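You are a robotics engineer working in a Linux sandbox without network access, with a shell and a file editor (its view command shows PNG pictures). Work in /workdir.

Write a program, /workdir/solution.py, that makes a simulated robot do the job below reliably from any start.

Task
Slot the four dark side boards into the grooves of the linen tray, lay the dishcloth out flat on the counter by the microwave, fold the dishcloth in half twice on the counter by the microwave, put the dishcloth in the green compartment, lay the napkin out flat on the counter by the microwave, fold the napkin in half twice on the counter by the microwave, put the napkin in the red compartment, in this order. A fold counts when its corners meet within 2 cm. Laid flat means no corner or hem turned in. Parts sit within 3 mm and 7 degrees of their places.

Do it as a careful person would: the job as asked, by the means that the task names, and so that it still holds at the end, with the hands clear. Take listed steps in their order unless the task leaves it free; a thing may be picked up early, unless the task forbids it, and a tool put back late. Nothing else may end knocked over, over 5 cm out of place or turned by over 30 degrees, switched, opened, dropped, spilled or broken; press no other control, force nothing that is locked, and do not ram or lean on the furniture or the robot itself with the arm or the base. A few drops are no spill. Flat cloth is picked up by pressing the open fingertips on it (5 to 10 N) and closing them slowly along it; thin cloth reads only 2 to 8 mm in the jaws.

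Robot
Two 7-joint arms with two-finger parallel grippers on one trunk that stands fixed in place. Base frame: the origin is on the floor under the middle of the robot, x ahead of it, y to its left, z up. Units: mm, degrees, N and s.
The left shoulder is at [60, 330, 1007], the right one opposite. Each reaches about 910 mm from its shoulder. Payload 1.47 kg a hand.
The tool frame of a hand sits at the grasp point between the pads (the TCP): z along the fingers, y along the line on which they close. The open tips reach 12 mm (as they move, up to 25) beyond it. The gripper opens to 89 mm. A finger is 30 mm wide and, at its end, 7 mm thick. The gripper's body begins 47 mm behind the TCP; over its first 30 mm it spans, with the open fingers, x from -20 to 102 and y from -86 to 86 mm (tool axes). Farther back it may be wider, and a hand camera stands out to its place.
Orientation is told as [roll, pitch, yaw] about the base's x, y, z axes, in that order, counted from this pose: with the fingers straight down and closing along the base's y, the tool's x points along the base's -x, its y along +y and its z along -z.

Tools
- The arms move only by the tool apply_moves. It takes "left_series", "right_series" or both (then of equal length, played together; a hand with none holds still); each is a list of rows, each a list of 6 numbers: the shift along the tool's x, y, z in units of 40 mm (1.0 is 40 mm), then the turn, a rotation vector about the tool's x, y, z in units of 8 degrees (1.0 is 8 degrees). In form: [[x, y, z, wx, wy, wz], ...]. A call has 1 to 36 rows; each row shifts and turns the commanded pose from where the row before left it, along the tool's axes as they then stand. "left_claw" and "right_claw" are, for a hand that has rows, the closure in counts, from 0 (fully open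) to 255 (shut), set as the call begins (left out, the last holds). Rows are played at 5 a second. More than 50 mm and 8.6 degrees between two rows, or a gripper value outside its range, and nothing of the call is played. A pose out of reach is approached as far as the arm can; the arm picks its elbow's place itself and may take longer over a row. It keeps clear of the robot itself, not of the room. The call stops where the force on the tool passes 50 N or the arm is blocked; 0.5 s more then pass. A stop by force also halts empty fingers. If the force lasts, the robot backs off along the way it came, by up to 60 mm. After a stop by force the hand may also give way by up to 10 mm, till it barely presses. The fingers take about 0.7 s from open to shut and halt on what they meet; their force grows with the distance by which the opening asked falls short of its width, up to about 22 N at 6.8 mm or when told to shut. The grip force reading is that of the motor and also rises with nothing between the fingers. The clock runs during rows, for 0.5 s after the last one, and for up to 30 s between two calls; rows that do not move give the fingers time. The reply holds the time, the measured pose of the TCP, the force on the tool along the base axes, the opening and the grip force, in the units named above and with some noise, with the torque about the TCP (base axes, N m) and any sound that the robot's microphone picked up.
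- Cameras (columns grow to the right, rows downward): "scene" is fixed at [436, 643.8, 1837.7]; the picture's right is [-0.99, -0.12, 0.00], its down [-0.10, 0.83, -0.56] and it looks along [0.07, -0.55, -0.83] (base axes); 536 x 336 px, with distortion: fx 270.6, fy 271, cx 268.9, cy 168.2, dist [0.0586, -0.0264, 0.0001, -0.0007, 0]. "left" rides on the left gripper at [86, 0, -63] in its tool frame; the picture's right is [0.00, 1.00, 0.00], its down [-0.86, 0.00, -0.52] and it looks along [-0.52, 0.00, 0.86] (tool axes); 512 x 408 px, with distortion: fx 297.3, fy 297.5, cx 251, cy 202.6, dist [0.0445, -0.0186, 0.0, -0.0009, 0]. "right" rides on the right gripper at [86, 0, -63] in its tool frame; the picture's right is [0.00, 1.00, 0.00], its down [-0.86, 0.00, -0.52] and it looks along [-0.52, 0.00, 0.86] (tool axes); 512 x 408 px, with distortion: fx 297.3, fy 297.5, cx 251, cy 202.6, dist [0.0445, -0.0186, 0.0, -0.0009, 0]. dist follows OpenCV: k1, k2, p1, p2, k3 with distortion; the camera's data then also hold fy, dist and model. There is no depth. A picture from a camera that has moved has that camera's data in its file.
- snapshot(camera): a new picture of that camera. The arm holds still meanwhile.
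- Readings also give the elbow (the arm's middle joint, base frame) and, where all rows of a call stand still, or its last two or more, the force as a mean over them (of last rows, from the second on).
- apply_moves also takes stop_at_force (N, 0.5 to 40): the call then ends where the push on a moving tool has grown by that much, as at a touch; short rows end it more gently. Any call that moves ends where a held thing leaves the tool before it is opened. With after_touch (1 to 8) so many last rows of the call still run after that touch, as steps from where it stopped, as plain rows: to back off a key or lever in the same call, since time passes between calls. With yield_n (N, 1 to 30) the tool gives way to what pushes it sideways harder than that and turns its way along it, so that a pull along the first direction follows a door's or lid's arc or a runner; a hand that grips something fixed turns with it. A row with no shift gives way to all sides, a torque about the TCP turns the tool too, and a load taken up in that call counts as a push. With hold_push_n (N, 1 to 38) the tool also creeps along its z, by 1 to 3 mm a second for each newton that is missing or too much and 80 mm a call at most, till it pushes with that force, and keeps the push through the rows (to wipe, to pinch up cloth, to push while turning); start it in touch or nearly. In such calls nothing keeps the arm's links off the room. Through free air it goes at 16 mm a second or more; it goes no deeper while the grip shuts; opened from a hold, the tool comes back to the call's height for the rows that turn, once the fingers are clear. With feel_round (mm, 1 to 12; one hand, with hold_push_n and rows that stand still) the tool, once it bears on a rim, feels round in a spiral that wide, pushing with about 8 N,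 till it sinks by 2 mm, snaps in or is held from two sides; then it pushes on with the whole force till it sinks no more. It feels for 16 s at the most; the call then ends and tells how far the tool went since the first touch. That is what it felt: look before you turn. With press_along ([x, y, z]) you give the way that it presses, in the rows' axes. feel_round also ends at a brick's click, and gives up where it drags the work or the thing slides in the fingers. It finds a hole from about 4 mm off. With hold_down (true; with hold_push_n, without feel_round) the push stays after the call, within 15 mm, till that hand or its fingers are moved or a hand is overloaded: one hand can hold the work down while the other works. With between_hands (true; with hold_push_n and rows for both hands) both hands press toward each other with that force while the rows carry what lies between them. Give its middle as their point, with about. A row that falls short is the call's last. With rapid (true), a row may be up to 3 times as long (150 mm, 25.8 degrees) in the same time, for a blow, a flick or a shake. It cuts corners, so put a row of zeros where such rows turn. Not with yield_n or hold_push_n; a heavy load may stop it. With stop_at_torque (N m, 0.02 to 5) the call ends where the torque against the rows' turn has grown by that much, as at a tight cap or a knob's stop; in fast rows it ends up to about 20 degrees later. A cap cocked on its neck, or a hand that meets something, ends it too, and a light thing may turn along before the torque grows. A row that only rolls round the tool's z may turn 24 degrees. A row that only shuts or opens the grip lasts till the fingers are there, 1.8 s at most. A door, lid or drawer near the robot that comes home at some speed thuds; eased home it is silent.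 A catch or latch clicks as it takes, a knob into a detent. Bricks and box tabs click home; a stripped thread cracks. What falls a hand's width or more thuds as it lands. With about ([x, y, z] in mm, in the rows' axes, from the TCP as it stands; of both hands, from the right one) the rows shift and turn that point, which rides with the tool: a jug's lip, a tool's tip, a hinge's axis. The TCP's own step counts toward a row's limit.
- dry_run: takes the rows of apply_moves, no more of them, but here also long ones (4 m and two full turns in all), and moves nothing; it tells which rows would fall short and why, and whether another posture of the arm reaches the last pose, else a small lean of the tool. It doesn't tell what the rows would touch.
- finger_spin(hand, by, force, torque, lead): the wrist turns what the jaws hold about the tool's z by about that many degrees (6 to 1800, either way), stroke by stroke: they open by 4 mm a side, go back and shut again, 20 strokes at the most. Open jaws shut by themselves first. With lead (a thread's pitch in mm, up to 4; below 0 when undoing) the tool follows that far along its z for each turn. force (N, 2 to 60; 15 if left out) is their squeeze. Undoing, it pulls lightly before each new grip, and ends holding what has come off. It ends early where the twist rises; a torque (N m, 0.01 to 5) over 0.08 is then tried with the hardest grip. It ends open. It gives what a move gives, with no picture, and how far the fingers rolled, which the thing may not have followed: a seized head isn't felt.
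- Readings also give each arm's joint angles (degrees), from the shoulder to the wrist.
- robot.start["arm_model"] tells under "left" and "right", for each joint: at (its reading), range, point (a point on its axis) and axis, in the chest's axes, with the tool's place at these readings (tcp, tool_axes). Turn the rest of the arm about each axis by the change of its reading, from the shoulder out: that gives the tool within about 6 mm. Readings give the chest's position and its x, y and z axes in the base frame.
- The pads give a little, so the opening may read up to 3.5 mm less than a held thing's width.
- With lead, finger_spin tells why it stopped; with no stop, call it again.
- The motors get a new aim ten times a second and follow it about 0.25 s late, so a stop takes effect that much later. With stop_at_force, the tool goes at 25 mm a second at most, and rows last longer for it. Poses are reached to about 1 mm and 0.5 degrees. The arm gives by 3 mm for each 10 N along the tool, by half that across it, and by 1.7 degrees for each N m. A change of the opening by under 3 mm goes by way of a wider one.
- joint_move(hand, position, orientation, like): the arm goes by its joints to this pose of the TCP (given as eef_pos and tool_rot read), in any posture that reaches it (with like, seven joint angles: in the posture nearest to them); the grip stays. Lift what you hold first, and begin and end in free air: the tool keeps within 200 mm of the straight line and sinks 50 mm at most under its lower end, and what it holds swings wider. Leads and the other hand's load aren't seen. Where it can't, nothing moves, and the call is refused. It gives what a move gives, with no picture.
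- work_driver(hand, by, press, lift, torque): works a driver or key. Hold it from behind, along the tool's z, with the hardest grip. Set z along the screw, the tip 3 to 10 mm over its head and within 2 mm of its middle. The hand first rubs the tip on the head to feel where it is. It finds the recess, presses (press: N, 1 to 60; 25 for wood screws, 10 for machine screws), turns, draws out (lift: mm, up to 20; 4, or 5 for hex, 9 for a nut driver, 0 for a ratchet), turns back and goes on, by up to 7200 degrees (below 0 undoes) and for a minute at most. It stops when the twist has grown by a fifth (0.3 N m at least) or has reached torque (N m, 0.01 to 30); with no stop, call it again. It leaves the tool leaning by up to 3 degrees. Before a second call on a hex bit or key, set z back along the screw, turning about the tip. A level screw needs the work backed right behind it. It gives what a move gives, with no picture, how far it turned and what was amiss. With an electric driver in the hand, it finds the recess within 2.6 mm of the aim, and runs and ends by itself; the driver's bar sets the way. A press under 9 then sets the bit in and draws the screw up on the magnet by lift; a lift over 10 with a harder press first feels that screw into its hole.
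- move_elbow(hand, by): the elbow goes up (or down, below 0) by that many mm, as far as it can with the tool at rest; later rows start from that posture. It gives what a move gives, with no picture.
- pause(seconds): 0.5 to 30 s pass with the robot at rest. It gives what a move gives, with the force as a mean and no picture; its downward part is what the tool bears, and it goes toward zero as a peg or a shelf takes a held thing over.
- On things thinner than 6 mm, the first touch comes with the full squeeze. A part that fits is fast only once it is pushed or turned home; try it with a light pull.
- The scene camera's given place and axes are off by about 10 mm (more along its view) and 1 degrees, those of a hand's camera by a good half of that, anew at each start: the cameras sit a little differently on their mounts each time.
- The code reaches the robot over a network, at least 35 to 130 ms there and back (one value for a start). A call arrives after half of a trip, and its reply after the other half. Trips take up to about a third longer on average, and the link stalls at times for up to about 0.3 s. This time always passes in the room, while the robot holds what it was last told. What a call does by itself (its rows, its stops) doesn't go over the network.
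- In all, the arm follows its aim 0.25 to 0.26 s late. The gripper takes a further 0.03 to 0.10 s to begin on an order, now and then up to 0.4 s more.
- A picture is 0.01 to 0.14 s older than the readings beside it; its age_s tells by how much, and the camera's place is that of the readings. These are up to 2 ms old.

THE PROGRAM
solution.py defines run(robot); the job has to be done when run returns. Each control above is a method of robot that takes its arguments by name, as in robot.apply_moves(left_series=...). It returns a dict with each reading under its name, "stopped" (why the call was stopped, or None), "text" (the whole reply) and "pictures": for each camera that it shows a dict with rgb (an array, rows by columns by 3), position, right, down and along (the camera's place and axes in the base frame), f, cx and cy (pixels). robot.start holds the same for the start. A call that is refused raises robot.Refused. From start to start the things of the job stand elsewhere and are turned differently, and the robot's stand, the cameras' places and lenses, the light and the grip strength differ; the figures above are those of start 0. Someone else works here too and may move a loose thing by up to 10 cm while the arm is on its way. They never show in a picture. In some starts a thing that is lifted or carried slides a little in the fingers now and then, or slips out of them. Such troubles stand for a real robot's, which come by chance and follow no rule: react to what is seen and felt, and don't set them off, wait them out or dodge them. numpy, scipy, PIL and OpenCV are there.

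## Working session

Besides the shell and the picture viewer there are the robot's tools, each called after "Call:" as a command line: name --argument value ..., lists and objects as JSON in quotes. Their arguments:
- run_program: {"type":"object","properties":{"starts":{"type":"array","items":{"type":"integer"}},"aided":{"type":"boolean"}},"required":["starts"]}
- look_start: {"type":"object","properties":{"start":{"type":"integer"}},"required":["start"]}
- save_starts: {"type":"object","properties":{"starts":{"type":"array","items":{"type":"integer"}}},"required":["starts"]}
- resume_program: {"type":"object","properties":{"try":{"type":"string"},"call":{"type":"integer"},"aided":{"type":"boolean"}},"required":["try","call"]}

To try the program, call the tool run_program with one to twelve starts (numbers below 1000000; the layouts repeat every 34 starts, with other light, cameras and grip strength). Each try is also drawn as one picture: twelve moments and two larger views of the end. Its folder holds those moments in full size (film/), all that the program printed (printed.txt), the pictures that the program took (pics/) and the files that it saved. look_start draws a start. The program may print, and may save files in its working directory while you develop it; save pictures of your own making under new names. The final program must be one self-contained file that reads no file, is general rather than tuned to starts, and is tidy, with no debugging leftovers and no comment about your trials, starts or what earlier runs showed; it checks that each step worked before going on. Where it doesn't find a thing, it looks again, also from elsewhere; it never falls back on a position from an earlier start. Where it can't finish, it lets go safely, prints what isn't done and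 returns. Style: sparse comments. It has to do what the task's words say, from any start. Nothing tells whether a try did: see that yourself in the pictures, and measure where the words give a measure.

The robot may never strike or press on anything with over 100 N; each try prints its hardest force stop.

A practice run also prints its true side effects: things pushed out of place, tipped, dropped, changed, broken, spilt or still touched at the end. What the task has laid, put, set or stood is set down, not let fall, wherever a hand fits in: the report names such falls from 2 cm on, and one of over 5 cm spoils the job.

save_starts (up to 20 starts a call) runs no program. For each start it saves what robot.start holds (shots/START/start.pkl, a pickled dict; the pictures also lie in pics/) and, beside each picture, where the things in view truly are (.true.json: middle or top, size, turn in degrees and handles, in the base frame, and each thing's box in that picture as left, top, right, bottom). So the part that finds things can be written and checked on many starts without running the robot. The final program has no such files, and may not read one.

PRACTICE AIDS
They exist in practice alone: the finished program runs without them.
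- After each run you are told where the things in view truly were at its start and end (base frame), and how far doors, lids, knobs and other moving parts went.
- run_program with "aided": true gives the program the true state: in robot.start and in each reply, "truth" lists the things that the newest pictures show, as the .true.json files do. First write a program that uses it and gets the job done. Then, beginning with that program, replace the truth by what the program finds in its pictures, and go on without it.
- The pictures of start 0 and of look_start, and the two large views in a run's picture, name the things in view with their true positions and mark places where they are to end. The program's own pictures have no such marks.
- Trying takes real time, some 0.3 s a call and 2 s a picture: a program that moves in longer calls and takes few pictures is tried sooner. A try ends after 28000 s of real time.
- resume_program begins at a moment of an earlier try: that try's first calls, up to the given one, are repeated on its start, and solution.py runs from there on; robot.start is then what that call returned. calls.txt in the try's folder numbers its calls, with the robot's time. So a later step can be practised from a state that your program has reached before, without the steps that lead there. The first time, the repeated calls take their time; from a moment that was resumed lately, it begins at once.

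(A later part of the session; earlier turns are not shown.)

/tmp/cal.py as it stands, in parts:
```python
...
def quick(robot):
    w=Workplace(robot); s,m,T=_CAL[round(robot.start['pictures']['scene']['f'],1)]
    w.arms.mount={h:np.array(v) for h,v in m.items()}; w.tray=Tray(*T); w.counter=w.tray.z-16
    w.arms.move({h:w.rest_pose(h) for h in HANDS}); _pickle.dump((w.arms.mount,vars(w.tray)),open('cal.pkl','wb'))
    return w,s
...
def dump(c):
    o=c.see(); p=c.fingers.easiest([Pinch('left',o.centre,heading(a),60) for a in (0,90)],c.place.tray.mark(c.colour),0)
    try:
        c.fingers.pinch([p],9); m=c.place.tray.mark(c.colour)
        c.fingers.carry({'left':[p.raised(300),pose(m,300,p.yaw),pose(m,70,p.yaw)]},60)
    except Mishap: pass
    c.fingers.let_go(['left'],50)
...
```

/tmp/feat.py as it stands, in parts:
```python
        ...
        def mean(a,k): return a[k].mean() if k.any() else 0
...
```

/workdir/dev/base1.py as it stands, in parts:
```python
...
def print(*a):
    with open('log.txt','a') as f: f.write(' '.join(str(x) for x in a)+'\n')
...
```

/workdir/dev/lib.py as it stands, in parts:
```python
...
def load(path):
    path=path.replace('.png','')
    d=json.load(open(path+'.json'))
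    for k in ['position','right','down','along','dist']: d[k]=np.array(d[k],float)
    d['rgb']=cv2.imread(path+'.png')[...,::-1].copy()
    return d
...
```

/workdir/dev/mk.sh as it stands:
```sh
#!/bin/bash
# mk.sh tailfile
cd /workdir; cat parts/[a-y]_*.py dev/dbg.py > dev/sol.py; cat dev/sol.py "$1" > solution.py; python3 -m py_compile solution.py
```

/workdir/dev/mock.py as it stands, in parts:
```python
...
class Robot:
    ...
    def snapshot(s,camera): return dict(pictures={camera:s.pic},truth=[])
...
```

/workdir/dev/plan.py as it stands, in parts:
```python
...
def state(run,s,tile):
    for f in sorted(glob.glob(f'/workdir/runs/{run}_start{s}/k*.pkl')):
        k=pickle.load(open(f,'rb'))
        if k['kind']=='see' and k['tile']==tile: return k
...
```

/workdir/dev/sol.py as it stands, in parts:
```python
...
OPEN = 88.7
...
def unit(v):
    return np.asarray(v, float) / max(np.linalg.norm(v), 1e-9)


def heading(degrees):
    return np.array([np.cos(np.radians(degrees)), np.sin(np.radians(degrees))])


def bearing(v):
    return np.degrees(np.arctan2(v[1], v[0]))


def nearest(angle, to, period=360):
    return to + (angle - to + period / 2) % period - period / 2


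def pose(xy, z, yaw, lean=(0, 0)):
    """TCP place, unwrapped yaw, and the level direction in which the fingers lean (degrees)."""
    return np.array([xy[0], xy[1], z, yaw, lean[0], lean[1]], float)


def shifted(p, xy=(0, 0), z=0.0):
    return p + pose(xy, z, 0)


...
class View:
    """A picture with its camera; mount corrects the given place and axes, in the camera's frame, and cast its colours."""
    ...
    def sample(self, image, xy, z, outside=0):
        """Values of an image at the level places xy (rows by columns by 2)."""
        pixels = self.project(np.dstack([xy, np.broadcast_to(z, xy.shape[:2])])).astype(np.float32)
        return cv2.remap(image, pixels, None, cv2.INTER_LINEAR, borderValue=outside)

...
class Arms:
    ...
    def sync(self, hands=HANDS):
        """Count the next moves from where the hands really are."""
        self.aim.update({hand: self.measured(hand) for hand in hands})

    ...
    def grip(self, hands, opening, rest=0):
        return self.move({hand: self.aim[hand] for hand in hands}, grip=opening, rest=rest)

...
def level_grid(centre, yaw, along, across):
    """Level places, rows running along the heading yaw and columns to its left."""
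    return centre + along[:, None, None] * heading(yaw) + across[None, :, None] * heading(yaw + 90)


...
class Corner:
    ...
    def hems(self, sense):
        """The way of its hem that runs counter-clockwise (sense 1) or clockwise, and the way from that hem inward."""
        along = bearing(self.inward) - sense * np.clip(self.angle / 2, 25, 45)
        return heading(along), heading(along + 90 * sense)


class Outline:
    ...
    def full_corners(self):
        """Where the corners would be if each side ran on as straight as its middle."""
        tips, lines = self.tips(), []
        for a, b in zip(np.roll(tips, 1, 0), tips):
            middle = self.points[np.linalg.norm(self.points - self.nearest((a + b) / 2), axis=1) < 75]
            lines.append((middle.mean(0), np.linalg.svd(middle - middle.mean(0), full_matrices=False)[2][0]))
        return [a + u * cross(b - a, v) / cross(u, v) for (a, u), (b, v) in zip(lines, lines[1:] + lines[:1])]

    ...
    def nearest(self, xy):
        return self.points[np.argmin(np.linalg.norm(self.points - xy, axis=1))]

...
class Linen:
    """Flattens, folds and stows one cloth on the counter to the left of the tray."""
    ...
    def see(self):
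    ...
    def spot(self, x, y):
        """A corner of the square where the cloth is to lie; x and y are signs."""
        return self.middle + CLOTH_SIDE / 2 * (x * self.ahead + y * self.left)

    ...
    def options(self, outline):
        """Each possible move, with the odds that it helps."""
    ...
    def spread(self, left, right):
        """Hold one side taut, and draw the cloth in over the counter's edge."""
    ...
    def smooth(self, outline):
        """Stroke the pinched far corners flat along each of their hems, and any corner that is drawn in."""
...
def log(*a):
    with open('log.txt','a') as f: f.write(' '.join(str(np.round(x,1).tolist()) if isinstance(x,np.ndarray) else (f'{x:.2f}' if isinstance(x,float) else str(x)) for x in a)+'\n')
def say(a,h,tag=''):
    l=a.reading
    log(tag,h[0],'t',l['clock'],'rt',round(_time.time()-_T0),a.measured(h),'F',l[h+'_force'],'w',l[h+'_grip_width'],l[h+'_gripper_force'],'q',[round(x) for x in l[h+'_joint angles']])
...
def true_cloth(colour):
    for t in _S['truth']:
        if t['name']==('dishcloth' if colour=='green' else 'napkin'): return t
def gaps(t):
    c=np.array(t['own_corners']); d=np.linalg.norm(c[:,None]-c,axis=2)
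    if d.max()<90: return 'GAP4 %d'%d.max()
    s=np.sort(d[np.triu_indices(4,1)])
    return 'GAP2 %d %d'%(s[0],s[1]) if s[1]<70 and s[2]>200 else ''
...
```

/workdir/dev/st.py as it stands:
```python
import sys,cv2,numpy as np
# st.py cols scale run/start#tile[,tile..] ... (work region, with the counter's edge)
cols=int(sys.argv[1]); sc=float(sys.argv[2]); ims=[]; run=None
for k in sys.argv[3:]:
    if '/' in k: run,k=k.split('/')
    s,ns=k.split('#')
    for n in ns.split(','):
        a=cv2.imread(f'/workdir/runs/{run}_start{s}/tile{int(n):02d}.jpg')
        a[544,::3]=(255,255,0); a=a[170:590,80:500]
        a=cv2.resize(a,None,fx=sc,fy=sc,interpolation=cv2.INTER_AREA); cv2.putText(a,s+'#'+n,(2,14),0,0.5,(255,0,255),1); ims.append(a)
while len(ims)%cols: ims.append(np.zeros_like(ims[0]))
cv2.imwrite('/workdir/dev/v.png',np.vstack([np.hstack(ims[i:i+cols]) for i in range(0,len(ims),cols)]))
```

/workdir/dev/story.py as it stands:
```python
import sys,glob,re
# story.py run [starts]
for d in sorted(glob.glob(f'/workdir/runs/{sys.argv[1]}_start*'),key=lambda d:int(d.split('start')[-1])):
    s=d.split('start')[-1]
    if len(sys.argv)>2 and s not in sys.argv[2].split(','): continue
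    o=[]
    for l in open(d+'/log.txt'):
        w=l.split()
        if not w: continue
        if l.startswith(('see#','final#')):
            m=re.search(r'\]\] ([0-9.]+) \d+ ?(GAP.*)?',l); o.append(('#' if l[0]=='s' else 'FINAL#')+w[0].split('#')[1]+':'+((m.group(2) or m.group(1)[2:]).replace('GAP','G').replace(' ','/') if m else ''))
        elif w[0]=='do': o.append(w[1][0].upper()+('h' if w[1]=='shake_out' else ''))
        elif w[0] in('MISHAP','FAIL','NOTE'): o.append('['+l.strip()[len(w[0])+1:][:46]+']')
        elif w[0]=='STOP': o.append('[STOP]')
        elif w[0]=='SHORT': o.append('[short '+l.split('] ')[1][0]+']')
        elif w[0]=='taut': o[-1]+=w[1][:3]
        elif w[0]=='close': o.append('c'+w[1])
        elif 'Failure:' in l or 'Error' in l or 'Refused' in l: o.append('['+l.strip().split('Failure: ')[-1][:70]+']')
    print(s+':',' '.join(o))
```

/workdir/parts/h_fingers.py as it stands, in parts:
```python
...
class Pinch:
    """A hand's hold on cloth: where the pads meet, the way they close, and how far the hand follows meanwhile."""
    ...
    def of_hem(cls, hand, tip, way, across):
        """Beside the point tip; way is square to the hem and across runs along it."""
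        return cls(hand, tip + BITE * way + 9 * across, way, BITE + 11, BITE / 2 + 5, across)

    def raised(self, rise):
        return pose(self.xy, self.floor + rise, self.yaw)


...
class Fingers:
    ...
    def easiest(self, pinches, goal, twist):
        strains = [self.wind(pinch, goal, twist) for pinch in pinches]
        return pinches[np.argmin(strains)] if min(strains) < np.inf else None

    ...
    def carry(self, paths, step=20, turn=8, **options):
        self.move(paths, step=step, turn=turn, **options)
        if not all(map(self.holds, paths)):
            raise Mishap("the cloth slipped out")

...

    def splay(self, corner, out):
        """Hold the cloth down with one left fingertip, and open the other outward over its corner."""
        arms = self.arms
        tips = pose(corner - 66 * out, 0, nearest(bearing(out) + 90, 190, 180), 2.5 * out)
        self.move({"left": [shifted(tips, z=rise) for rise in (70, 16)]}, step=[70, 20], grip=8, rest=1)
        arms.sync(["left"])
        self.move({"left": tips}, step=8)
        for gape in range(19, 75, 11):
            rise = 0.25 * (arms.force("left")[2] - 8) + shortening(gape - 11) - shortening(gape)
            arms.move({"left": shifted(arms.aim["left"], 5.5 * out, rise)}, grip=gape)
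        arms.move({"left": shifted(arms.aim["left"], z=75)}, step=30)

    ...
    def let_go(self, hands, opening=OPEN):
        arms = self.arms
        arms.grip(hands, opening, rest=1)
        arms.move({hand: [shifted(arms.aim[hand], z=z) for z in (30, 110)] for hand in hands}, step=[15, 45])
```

View /workdir/dev/v.png

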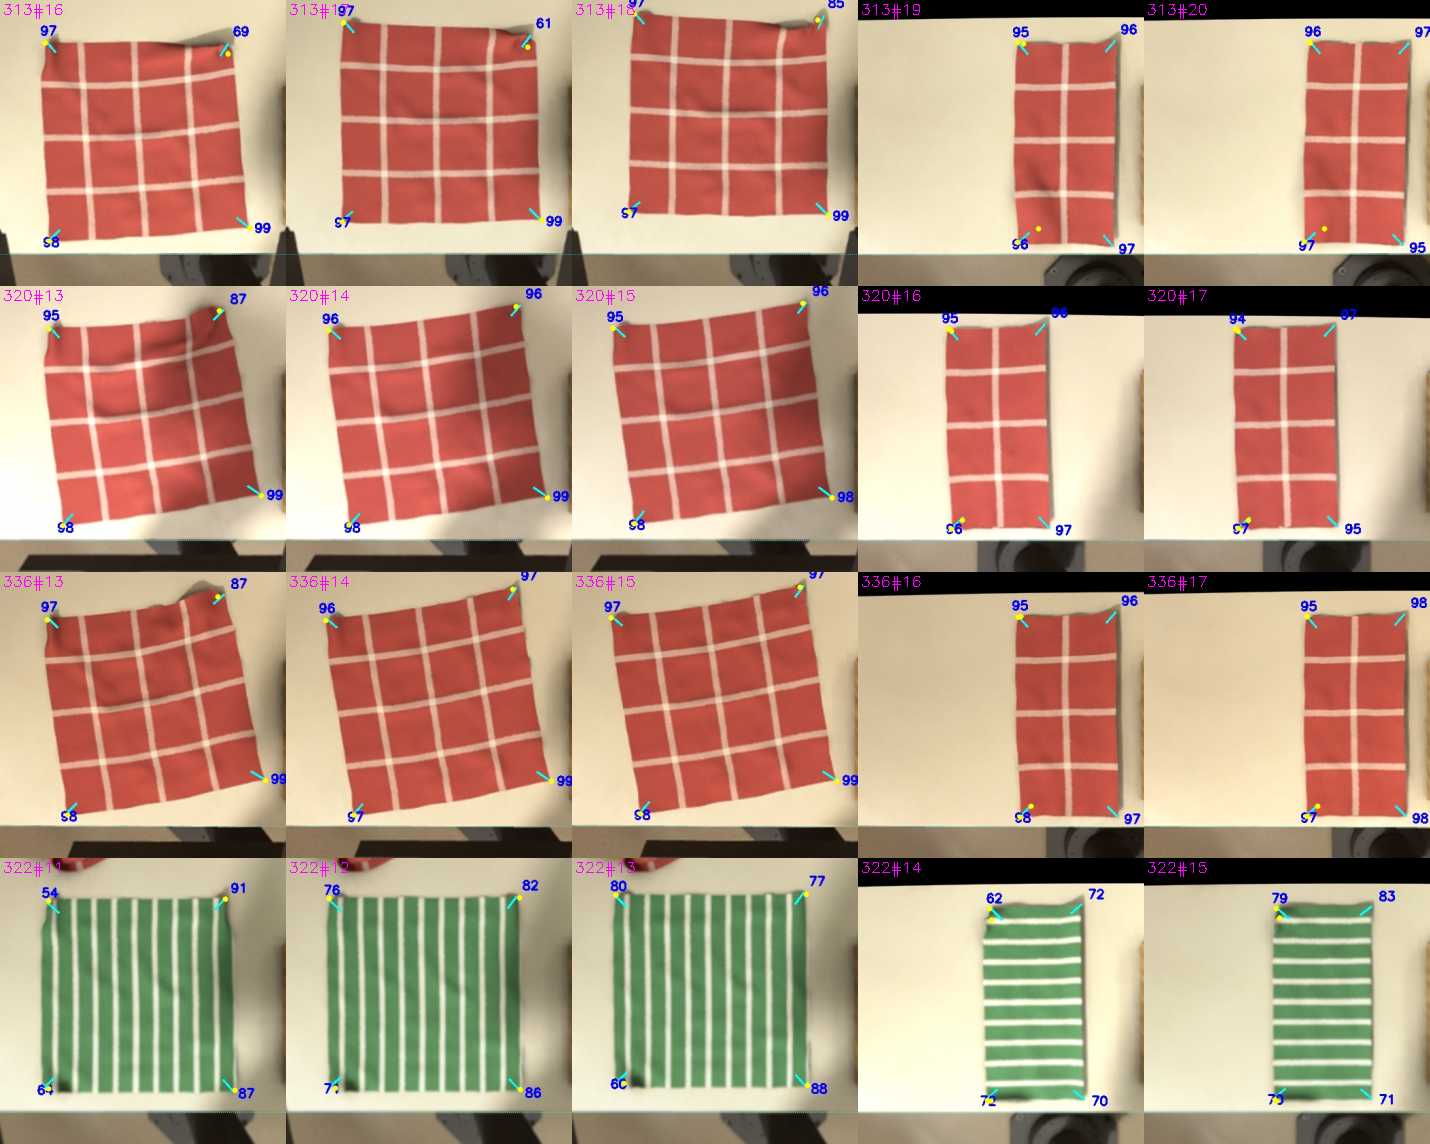

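```bash
cd /workdir && cat > dev/curl.py <<'E'
import glob,re,ast,sys,numpy as np
for d in sorted(glob.glob('runs/0*_start*')):
    if d[5:8]<sys.argv[1]: continue
    try: L=open(d+'/log.txt').read().split('\n')
    except: continue
    S=[]; red=False
    for l in L:
        if l.startswith('see#') and '[[' in l: S.append([np.array(ast.literal_eval(re.search(r'\[\[.*\]\]',l).group(0))),l.split()[0][3:],red,[]])
        elif l.startswith('final'): red=True
        elif S and l.startswith(('  ends','  taut','  do')): S[-1][3].append(l.split()[:2])
    for i,(c,t,red,acts) in enumerate(S[:-2]):
        if acts and acts[0][0]=='ends' and not S[i+1][3]:
            m=c.mean(0); k=lambda x,y:np.argmax((c-m)@[x,y,0]); o=[k(-1,1),k(-1,-1),k(1,1),k(1,-1)]
            j=max([j for j in range(i) if any(a[0]=='taut' for a in S[j][3])],default=i-1)
            n=S[i+2][0]; g=n[o[3]]-n[o[1]]; h=n[o[2]]-n[o[0]]
            if red or max(c[:,2])>915 or max(np.linalg.norm(g),np.linalg.norm(h))>12: print(d[5:].replace('_start','/')+t,'R' if red else 'G',*(c[o,2]-911),'| FR#%d'%o[3],*[S[q][0][o[3],2]-911 for q in range(j,i+1)],'| near',*g,'far',*h)
E
python3 dev/curl.py 056
```

```text
056/101#5 G 0 0 6 0 | FR#1 0 0 0 0 | near 5 -3 -1 far 4 -2 -2
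056/101#16 R 0 0 0 3 | FR#1 0 2 7 3 | near 0 -4 -6 far -2 -2 0
056/69#16 R 0 0 0 1 | FR#1 0 0 1 1 | near 0 -3 -9 far 0 -3 0
056/71#24 R 0 0 0 8 | FR#1 4 22 9 8 | near 2 -5 -9 far 1 -6 1
056/72#7 G 6 0 0 0 | FR#2 0 0 0 0 | near -3 -2 -1 far 0 1 -2
056/72#19 R 0 0 0 14 | FR#1 11 18 15 14 | near 10 -5 -13 far 9 2 2
056/73#22 R 0 0 0 9 | FR#1 0 19 10 9 | near 10 -2 -6 far 2 -2 0
056/74#10 G 1 0 7 0 | FR#0 0 0 0 0 | near -9 -3 1 far -1 0 -6
056/76#7 G 0 0 0 0 | FR#0 0 0 0 0 | near 3 -4 -20 far -7 -2 -2
056/77#18 G 0 3 5 4 | FR#0 8 9 5 4 | near 8 -18 -26 far -10 -4 0
056/82#12 G 0 2 5 0 | FR#0 0 0 0 0 | near -6 0 -4 far 3 -3 -2
056/84#8 G 5 0 0 6 | FR#1 0 5 6 6 | near 5 7 -1 far 5 -2 0
056/84#19 R 0 0 0 13 | FR#1 0 8 13 13 | near 8 -4 -10 far 3 -4 0
056/89#7 G 0 0 5 0 | FR#1 0 0 0 0 | near 0 -6 -1 far 2 -2 0
056/98#7 G 0 0 3 0 | FR#0 2 1 0 0 | near -2 15 -2 far 3 -3 -5
063/34#5 G 0 0 6 0 | FR#1 0 1 0 0 | near 3 -3 -2 far 8 -2 -3
063/48#5 G 0 0 5 0 | FR#1 0 0 0 0 | near 1 -5 -1 far 6 -1 -3
063/7#10 G 0 10 0 0 | FR#1 0 0 0 0 | near 14 21 -6 far 19 -5 5
064/102#5 G 0 0 0 6 | FR#0 2 7 9 6 | near -7 -2 -3 far -5 -5 -3
064/102#18 R 0 12 0 0 | FR#2 0 0 0 0 | near -8 4 -10 far 2 -5 0
064/105#6 G 0 0 8 0 | FR#1 0 0 0 0 | near 6 -5 -2 far 9 -2 -3
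064/107#5 G 0 0 7 0 | FR#1 0 0 0 0 | near 1 -8 -2 far 4 -2 -3
064/107#16 R 0 0 0 7 | FR#1 0 7 9 7 | near -4 -7 -6 far 9 -1 1
064/111#8 G 0 0 9 0 | FR#1 0 0 0 0 | near 3 -4 -1 far 2 -4 -1
064/111#18 R 0 0 0 11 | FR#1 0 13 11 11 | near -2 -2 -3 far -1 0 0
064/118#7 G 11 0 0 0 | FR#2 0 0 0 0 | near -4 -1 -1 far 0 6 -6
064/118#19 R 0 0 0 3 | FR#1 1 7 4 3 | near -3 -5 -3 far -2 0 0
064/122#6 G 0 0 6 0 | FR#1 0 0 0 0 | near 2 -2 -2 far 6 -2 -2
064/122#17 R 0 8 0 0 | FR#2 0 1 0 0 | near -1 3 -8 far -3 -4 -2
064/123#15 R 0 0 0 1 | FR#1 0 0 1 1 | near 0 -2 -2 far 1 -3 0
064/129#8 G 0 15 0 0 | FR#3 0 0 0 0 | near -7 -3 -4 far 3 -5 0
064/132#16 R 0 0 0 10 | FR#1 0 11 13 10 | near -2 -2 -5 far -2 -3 0
064/135#16 R 0 0 0 10 | FR#1 12 13 10 10 | near -2 -1 0 far 11 -2 2
066/307#24 R 0 0 0 1 | FR#1 0 1 1 1 | near 1 -2 -3 far 8 -2 0
066/309#24 G 12 0 0 1 | FR#1 27 3 4 1 | near -5 -2 0 far 11 11 -8
066/310#5 G 0 0 7 0 | FR#1 0 0 0 0 | near 0 -4 -1 far 5 -1 -2
066/310#15 R 0 0 0 5 | FR#1 0 0 4 5 | near 0 1 -1 far 1 -4 0
066/311#5 G 1 0 5 0 | FR#1 0 0 0 0 | near 3 -4 -2 far 5 -1 -4
066/311#15 R 0 0 0 6 | FR#1 0 5 8 6 | near 3 -3 -3 far 4 -3 0
066/313#18 R 0 0 0 14 | FR#1 0 10 5 14 | near 19 -30 -7 far -2 -1 0
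066/315#5 G 1 0 8 0 | FR#1 0 0 0 0 | near 0 -3 -1 far 5 0 -3
066/315#15 R 0 0 0 11 | FR#1 6 12 12 11 | near -1 -1 -4 far 1 -2 0
066/317#5 G 0 0 7 0 | FR#1 0 0 0 0 | near 1 -5 -1 far 7 0 -3
066/317#15 R 0 0 0 13 | FR#1 0 14 13 13 | near 2 -2 -7 far 3 -3 0
066/318#5 G 0 0 6 0 | FR#1 0 1 0 0 | near 5 2 -1 far 8 -1 -3
066/318#19 R 0 0 12 0 | FR#0 0 1 0 0 | near -4 3 0 far -6 -2 0
066/320#5 G 0 0 7 1 | FR#1 0 0 0 1 | near 1 -2 -1 far 4 0 -3
066/320#15 R 0 0 0 11 | FR#1 0 10 12 11 | near 12 -15 -4 far -3 -4 0
066/322#13 G 0 3 0 0 | FR#3 0 1 0 0 | near -2 -3 0 far 14 5 5
066/336#15 R 0 0 0 12 | FR#1 0 11 12 12 | near 15 -16 -2 far 0 -1 0
066/339#5 G 0 0 9 0 | FR#1 0 1 0 0 | near 3 -3 -2 far 4 -2 -2
066/339#17 R 0 4 2 4 | FR#2 3 6 5 4 | near -2 -2 -8 far -6 -5 -3
```

```bash
cd /workdir && cat > dev/crop.py <<'E'
import sys; sys.path.insert(0,'/workdir/dev'); import glob,pickle,numpy as np,cv2; import sol as S
# crop.py cols corner half run/start#t,..
cols,ci,half=map(int,sys.argv[1:4]); T=[]
for a in sys.argv[4:]:
    if '/' in a: run,a=a.split('/')
    s,ts=a.split('#'); K={}
    for f in glob.glob(f'/workdir/runs/{run}_start{s}/k*.pkl'):
        k=pickle.load(open(f,'rb'))
        if k['kind']=='see': K[k['tile']]=k
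    for t in ts.split(','):
        k=K[int(t)]; v=S.View(k['picture'],k['mount']); c=np.array(k['truth']['own_corners']); m=c[ci,:2]+S.unit(np.array(k['truth']['centre'][:2])-c[ci,:2])*half*0.7
        sp=np.linspace(half,-half,200); im=v.sample(v.rgb,S.level_grid(m,0,sp,sp),911).astype(np.float32)
        im=np.clip((im-20)*1.25,0,255).astype(np.uint8)[...,::-1].copy()
        cv2.putText(im,f'{s}#{t} z{int(c[ci,2]-911)}',(3,195),0,0.5,(255,255,0),1); T.append(im)
T+=[0*T[0]]*(-len(T)%cols); cv2.imwrite('/workdir/dev/v.png',np.vstack([np.hstack(T[i:i+cols]) for i in range(0,len(T),cols)]))
E
python3 dev/crop.py 8 1 65 066/313#15,16,17,18 320#12,13,14,15 336#12,13,14,15 315#12,13,14,15 317#12,13,14,15 310#12,13,14,15 064/111#15,16,17,18 132#13,14,15,16 123#12,13,14,15 135#13,14,15,16
```

```text
(no output)
```

View /workdir/dev/v.png

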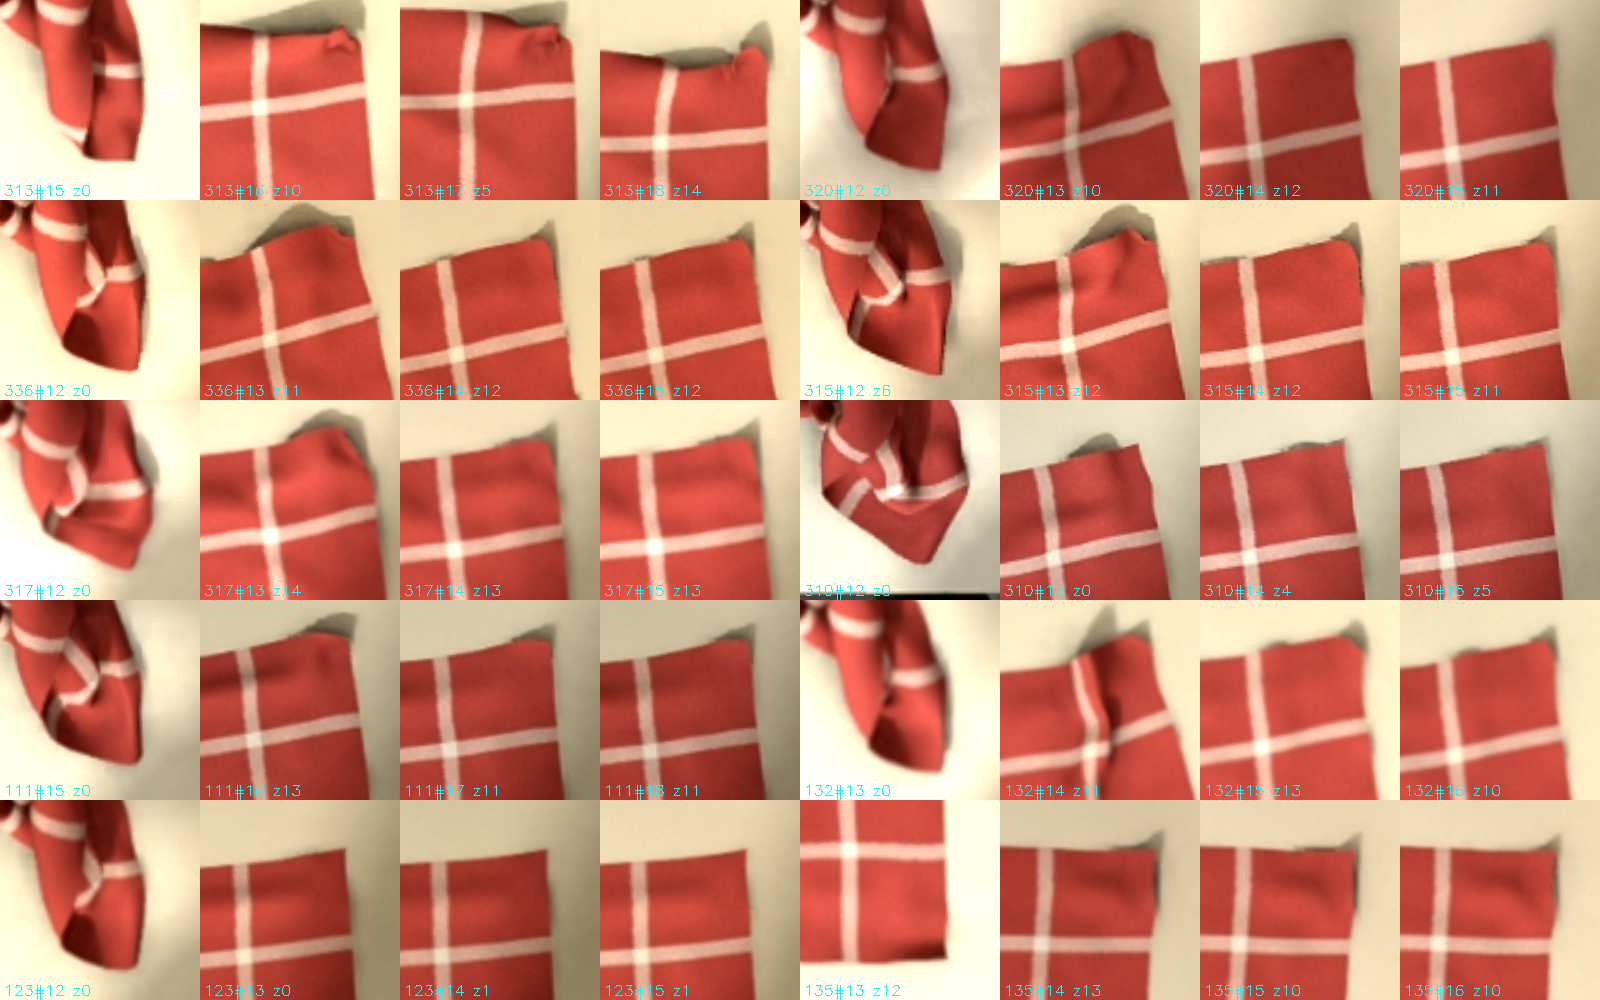

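```bash
cd /workdir && python3 dev/st.py 7 0.52 066/310#1,2 311#2 307#2,3,4,5 309#2,3,4,5,6,7,8 313#2,3,4,5,6 309#11,12 322#2,3,4,5,6,7,10
```

```text
(no output)
```

View /workdir/dev/v.png

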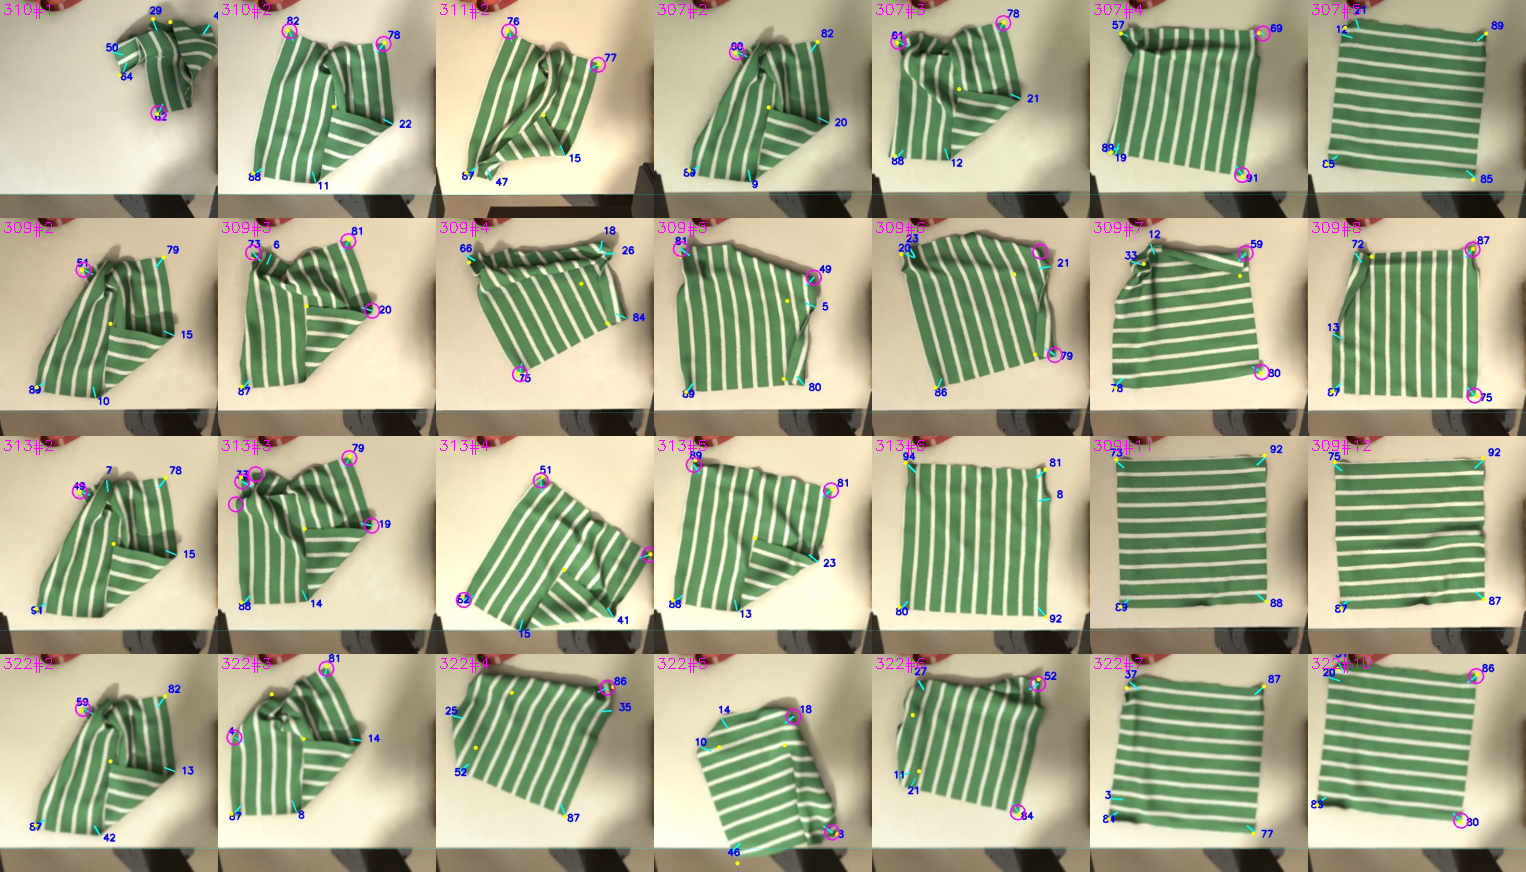

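```bash
cd /workdir && for r in 053 054 062 063; do python3 dev/story.py $r | awk '{printf "%s%s ", $1,$4}'; echo; done; cat dev/cal.sh; cat dev/t_b3.py; grep -n -A14 "def limited\|def quick" dev/*.py | grep -v "^dev/sol" | cut -d- -f3- | head -50; grep -h -A8 "^see#1[12] " runs/066_start336/log.txt | cut -c1-200 | head -14
```

```text
2:D 7:D 15:D 22:D 26:D 34:D 35:D 37:D 39:D 48:D 56:D 67:D 
2:#2:30 7:#2:30 15:#2:30 22:#2:30 26:#2:30 34:#2:63 35:#2:71 37:#2:30 39:#2:59 48:#2:28 56:#2:59 67:#2:58 
35:[in 
2:#2:31 7:#2:30 15:#2:30 22:#2:29 26:#2:30 34:#2:70 35:#2:59 37:#2:30 39:#2:59 48:#2:72 56:#2:29 67:#2:59 
#!/bin/bash
# cal.sh tail : build with all known calibrations inlined
cd /workdir; python3 - > /tmp/cal.py <<'Q'
import pickle
F={2:338.2,7:302.4,15:425.0,22:319.2,26:355.4,34:358.6,35:316.3,37:331.3,39:352.8,48:319.9,56:320.1,67:327.8}; D={}
for s,f in F.items():
    m,T=pickle.load(open('runs/049_start%d/cal.pkl'%s,'rb')); D[f]=(s,{h:v.round(3).tolist() for h,v in m.items()},[float(x) for x in (*T['xy'],T['z'],T['yaw'])])
print('_CAL=%r'%D)
print('''def quick(robot):
    w=Workplace(robot); s,m,T=_CAL[round(robot.start['pictures']['scene']['f'],1)]
    w.arms.mount={h:np.array(v) for h,v in m.items()}; w.tray=Tray(*T); w.counter=w.tray.z-16
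    w.arms.move({h:w.rest_pose(h) for h in HANDS}); _pickle.dump((w.arms.mount,vars(w.tray)),open('cal.pkl','wb'))
    return w,s
class Enough(Exception): pass
def dump(c):
    o=c.see(); p=c.fingers.easiest([Pinch('left',o.centre,heading(a),60) for a in (0,90)],c.place.tray.mark(c.colour),0)
    try:
        c.fingers.pinch([p],9); m=c.place.tray.mark(c.colour)
        c.fingers.carry({'left':[p.raised(300),pose(m,300,p.yaw),pose(m,70,p.yaw)]},60)
    except Mishap: pass
    c.fingers.let_go(['left'],50)
def limited(c,limit,slack=75):
    a=c.arms; n=[0]; oo=c.open_out; see=c.see
    def open_out(o):
        if n[0] or a.reading['clock']>limit: raise Enough
        oo(o)
    def see2():
        n[0]=max(n[0],c.folds)
        if a.reading['clock']>limit+slack: raise Failure('time')
        return see()
    c.open_out=open_out; c.see=see2
    try: c.work(); final(c); return True
    except Enough: log('NOTE enough')
''')
Q
cat /tmp/cal.py "$1" > /tmp/tail.py; dev/mk.sh /tmp/tail.py
def trial(robot):
    w,s=quick(robot); c=Linen(w,'green')
    try:
        if not limited(c,150,110): dump(c)
    except Failure as f:
        log('FAIL',f); dump(Linen(w,'green'))
    limited(Linen(w,'red'),340,100)
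see#11 t 391.60 15812 [[736, 419, 911], [701, 338, 913], [746, 374, 911], [726, 527, 911]] 0.20 988 
  do drag 0.60 [[702.0, 340.0], -1.0, -1.0]
shut l t 400.60 rt 1187 [698.7, 366.9, 935.8, 208.8, -0.2, 2.5] F [0.5, -0.7, 7.2] w 1.90 18.50 q [-1, 36, -3, 72, -1, 72, 26]
see#12 t 409.80 21527 [[505, 261, 911], [355, 196, 911], [568, 215, 911], [506, 391, 911]] 0.27 965 
  do spread 0.55 [[567.0, 218.0], [346.0, 197.0]]
shut l t 422.50 rt 1251 [546.4, 235.8, 935.7, 68.6, -2.2, 0.7] F [-0.9, -0.4, 8.0] w 1.90 28.10 q [-27, 11, 40, 112, -8, 63, -95]
shut r t 422.50 rt 1251 [374.0, 206.2, 935.6, -272.9, 1.6, 0.2] F [-1.1, -0.2, 7.6] w 1.90 8.70 q [32, 36, 39, 80, -25, 71, 167]
  taut 279.41 [1.9, 2.3] [[-2.0, -2.0, -0.0], [0.0, 3.0, 0.0]]
untwisted [-48, -23, 33, 87, 17, 90, -12] l t 446.10 rt 1332 [483.9, 320.8, 1289.1, 180.5, 22.4, 0.5] F [-0.1, -1.0, 0.2] w 89.00 0.10 q [1, -18, 1, 88, -1, 87, 2]
untwisted [-52, -13, 36, 93, 8, 98, -16] r t 447.70 rt 1334 [462.1, -393.9, 1178.3, -179.9, 0.2, -0.4] F [1.4, -0.1, 0.5] w 88.80 0.00 q [-9, -10, 0, 93, 0, 97, -9]
see#13 t 447.70 79754 [[380, 134, 911], [649, 205, 922], [615, 456, 911], [328, 425, 911]] 0.94 928 
  flat? 282 [277.0, 277.0] dent 7 [7, 4, 5, 11]
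```

```bash
cd /workdir && python3 dev/st.py 7 0.55 066/336#11,12 310#12 311#12 313#15 315#12 317#12 318#12,13,14 320#12 322#20,21 307#20 339#12,13 064/102#12 107#12 116#19 129#17,18 135#12,13 132#13 111#15 118#16 123#12 122#14
```

```text
(no output)
```

View /workdir/dev/v.png

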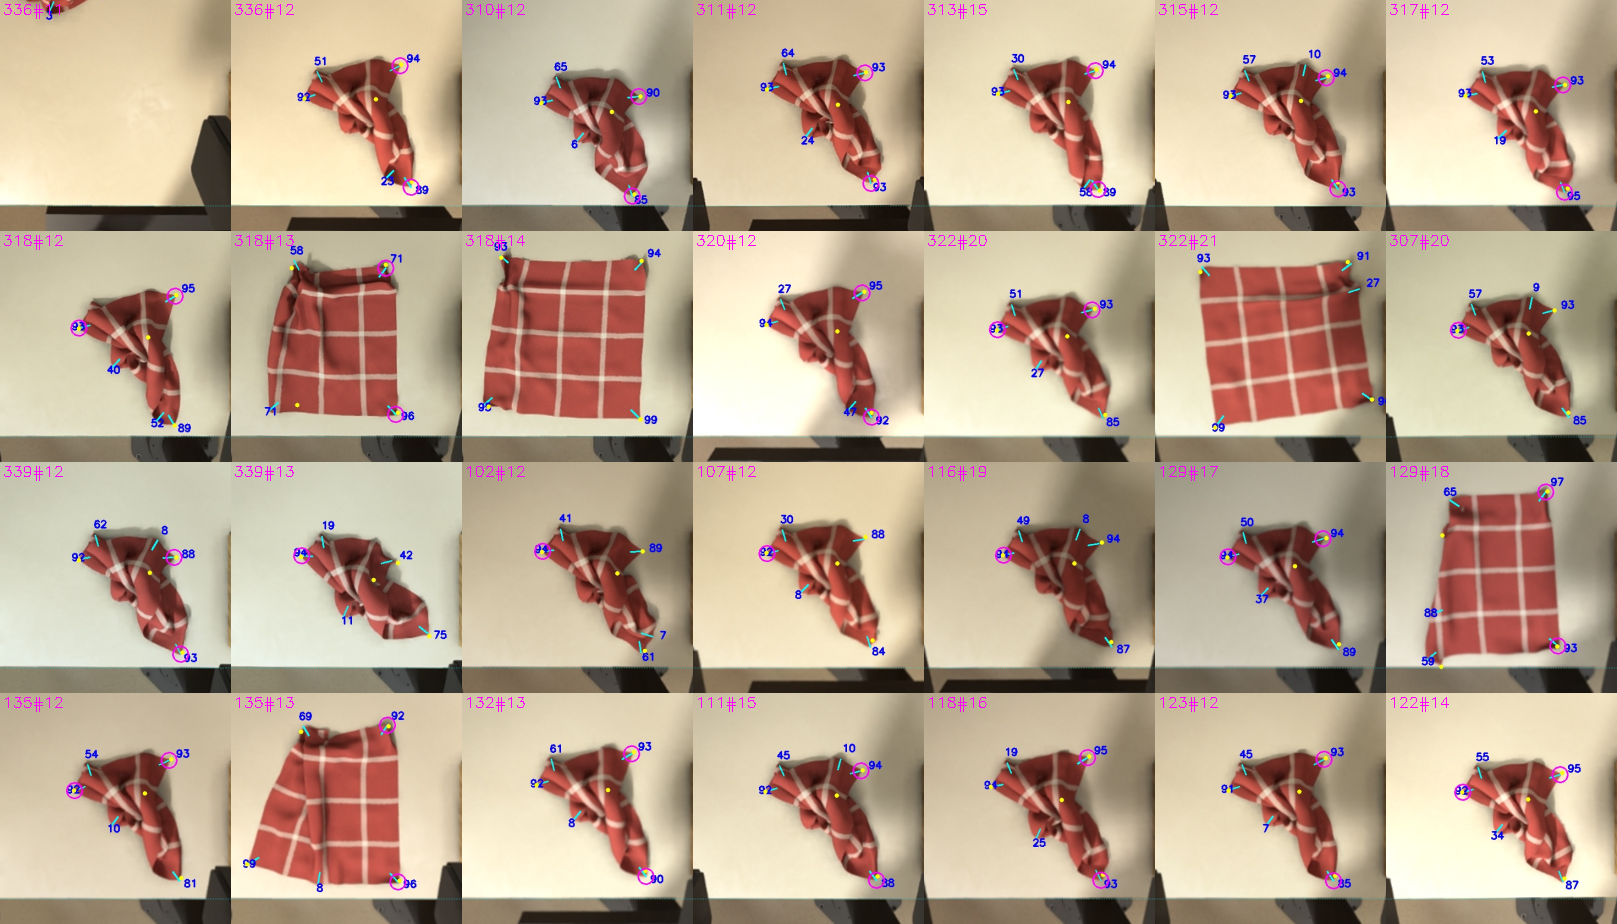

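```bash
cd /workdir && python3 - <<'E'
import sys; sys.path.insert(0,'dev'); from ed import *
sub('parts/h_fingers.py','def splay(self, corner, out):','def splay(self, corner, out, reach=66):')
sub('parts/h_fingers.py','corner - 66 * out','corner - reach * out')
sub('parts/h_fingers.py','range(19, 75, 11)','range(19, reach + 9, 11)')
E
cat > dev/t_e1.py <<'E'
def tr(c,tag,cam='scene'):
    r=c.arms.robot.snapshot(camera=cam); _S['truth']=r.get('truth',[]); t=true_cloth(c.colour)
    log('EXP',tag,t and np.array(t['own_corners']).astype(int).tolist(),t and t['lies_open'])
    if cam!='scene': cv2.imwrite('e_%s.jpg'%tag,r['pictures'][cam]['rgb'][...,::-1])
    return t and np.array(t['own_corners'])
def drag2(self,corner,x,y,v):
    f=self.fingers; a=self.arms
    out = unit(x * self.ahead + y * self.left)
    twist = np.clip(nearest(bearing(-out) - bearing(corner.inward), 0), -130, 130)
    goal = self.spot(x, y) - 36 * out
    pinch = f.easiest([Pinch.of_hem("left", corner.xy, *corner.hems(sense)) for sense in (1, -1)], goal, twist)
    f.pinch([pinch], 9)
    if v=='G1': twist+=0.5*nearest(bearing(pinch.xy-goal)-bearing(pinch.way)-twist,0)
    start, end = pinch.raised(0), pose(goal, 16, pinch.yaw + twist)
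    rise = min(55, np.linalg.norm(goal - pinch.xy) / 4)
    path=[shifted(0.8 * start + 0.2 * end, z=rise), shifted(end, -20 * out, rise / 5), end]
    if v=='d': path=[shifted(0.8*start+0.2*end,z=130),shifted(0.3*start+0.7*end,z=110)]+path[1:]
    f.carry({"left":path}, 30, 14)
    if v in 'abc':
        tr(self,'before')
        f.carry({'left':{'a':[shifted(end,45*out)],'b':[shifted(end,-70*self.ahead)],'c':[shifted(end,z=140),end]}[v]},25)
    way=heading(bearing(pinch.way)+twist)
    if v=='G1':
        f.move({'left':shifted(end,z=-12)},step=8); a.grip(['left'],20,rest=1); a.move({'left':shifted(a.aim['left'],z=35)},step=15)
        f.splay(goal-30*way,-way,44)
    elif v=='G2':
        a.grip(['left'],50,rest=1); a.move({'left':shifted(a.aim['left'],z=25)},step=15); tr(self,'rel','left')
        p=pose(goal-4*way,0,end[3]); f.move({'left':shifted(p,z=35)},grip=0,rest=2); a.sync(['left']); f.move({'left':[shifted(p,z=12),shifted(p,-4*way,-1)]},step=[12,5],rest=1); say(a,'left','pat')
        a.move({'left':shifted(a.aim['left'],z=75)},step=30)
    else: f.let_go(["left"])
    if v[0]=='G': a.grip(['left'],OPEN,rest=1); tr(self,'after','left')
    self.laid.append((self.spot(x, y), corner.score))
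def trial(robot):
    w,s=quick(robot); c=Linen(w,'green'); a=w.arms
    v1={35:'a',39:'b',67:'c',56:'d',2:'a',7:'b',15:'c',22:'d',26:'b',37:'c',34:'a',48:'d'}[s]
    v2={35:'G0',39:'G1',67:'G2',56:'G0',2:'G1',7:'G2',15:'G0',22:'G1',26:'G2',37:'G0',34:'G2',48:'G1'}[s]
    log('EXP',v1,v2)
    o=c.see(); c.areas=[o.area/290**2]; det=max(c.options(o),key=lambda q:q[0])[2]; drag2(c,*det,v1); dump(c)
    c=Linen(w,'red'); f=c.fingers; o=c.see(); c.areas=[o.area/290**2]; det=max((q for q in c.options(o) if q[1]==c.drag),key=lambda q:q[0])[2]; drag2(c,*det,v2)
    o=c.see(); k=np.array(true_cloth('red')['own_corners']); near=lambda p:min(o.corners,key=lambda q:np.linalg.norm(q.xy-p[:2]))
    mv=a.move
    def move(paths,**kw):
        g=kw.get('grip')
        if g is not None and round(g) in(33,22,11,0) and len(paths)==2: tr(c,'p%d'%round(g),'right')
        return mv(paths,**kw)
    a.move=move; c.spread(near(k[2]),near(k[1])); a.move=mv
    c.smooth(c.see()); o=c.see(); k=np.array(true_cloth('red')['own_corners']); i=np.argmax(k[:,2])
    if k[i,2]>916:
        q=min(o.full_corners(),key=lambda p:np.linalg.norm(p-k[i,:2])); out=unit(q-o.centre); p=pose(q,0,nearest(bearing(out)+90,190,180))
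        f.move({'left':[shifted(p,-30*out,70),shifted(p,-30*out,16)]},step=[70,20],grip=0,rest=1); a.sync(['left']); tr(c,'t0','left')
        f.move({'left':[shifted(p,-30*out,7),shifted(p,-7*out,5),shifted(p,-6*out,-7)]},step=[8,6,4],rest=20); say(a,'left','tip'); tr(c,'t1','left')
        f.move({'left':shifted(p,-6*out,30)},rest=2); tr(c,'t2','left'); a.grip(['left'],OPEN,rest=10); tr(c,'t3','left')
E
dev/cal.sh dev/t_e1.py
```

```text
(no output)
```

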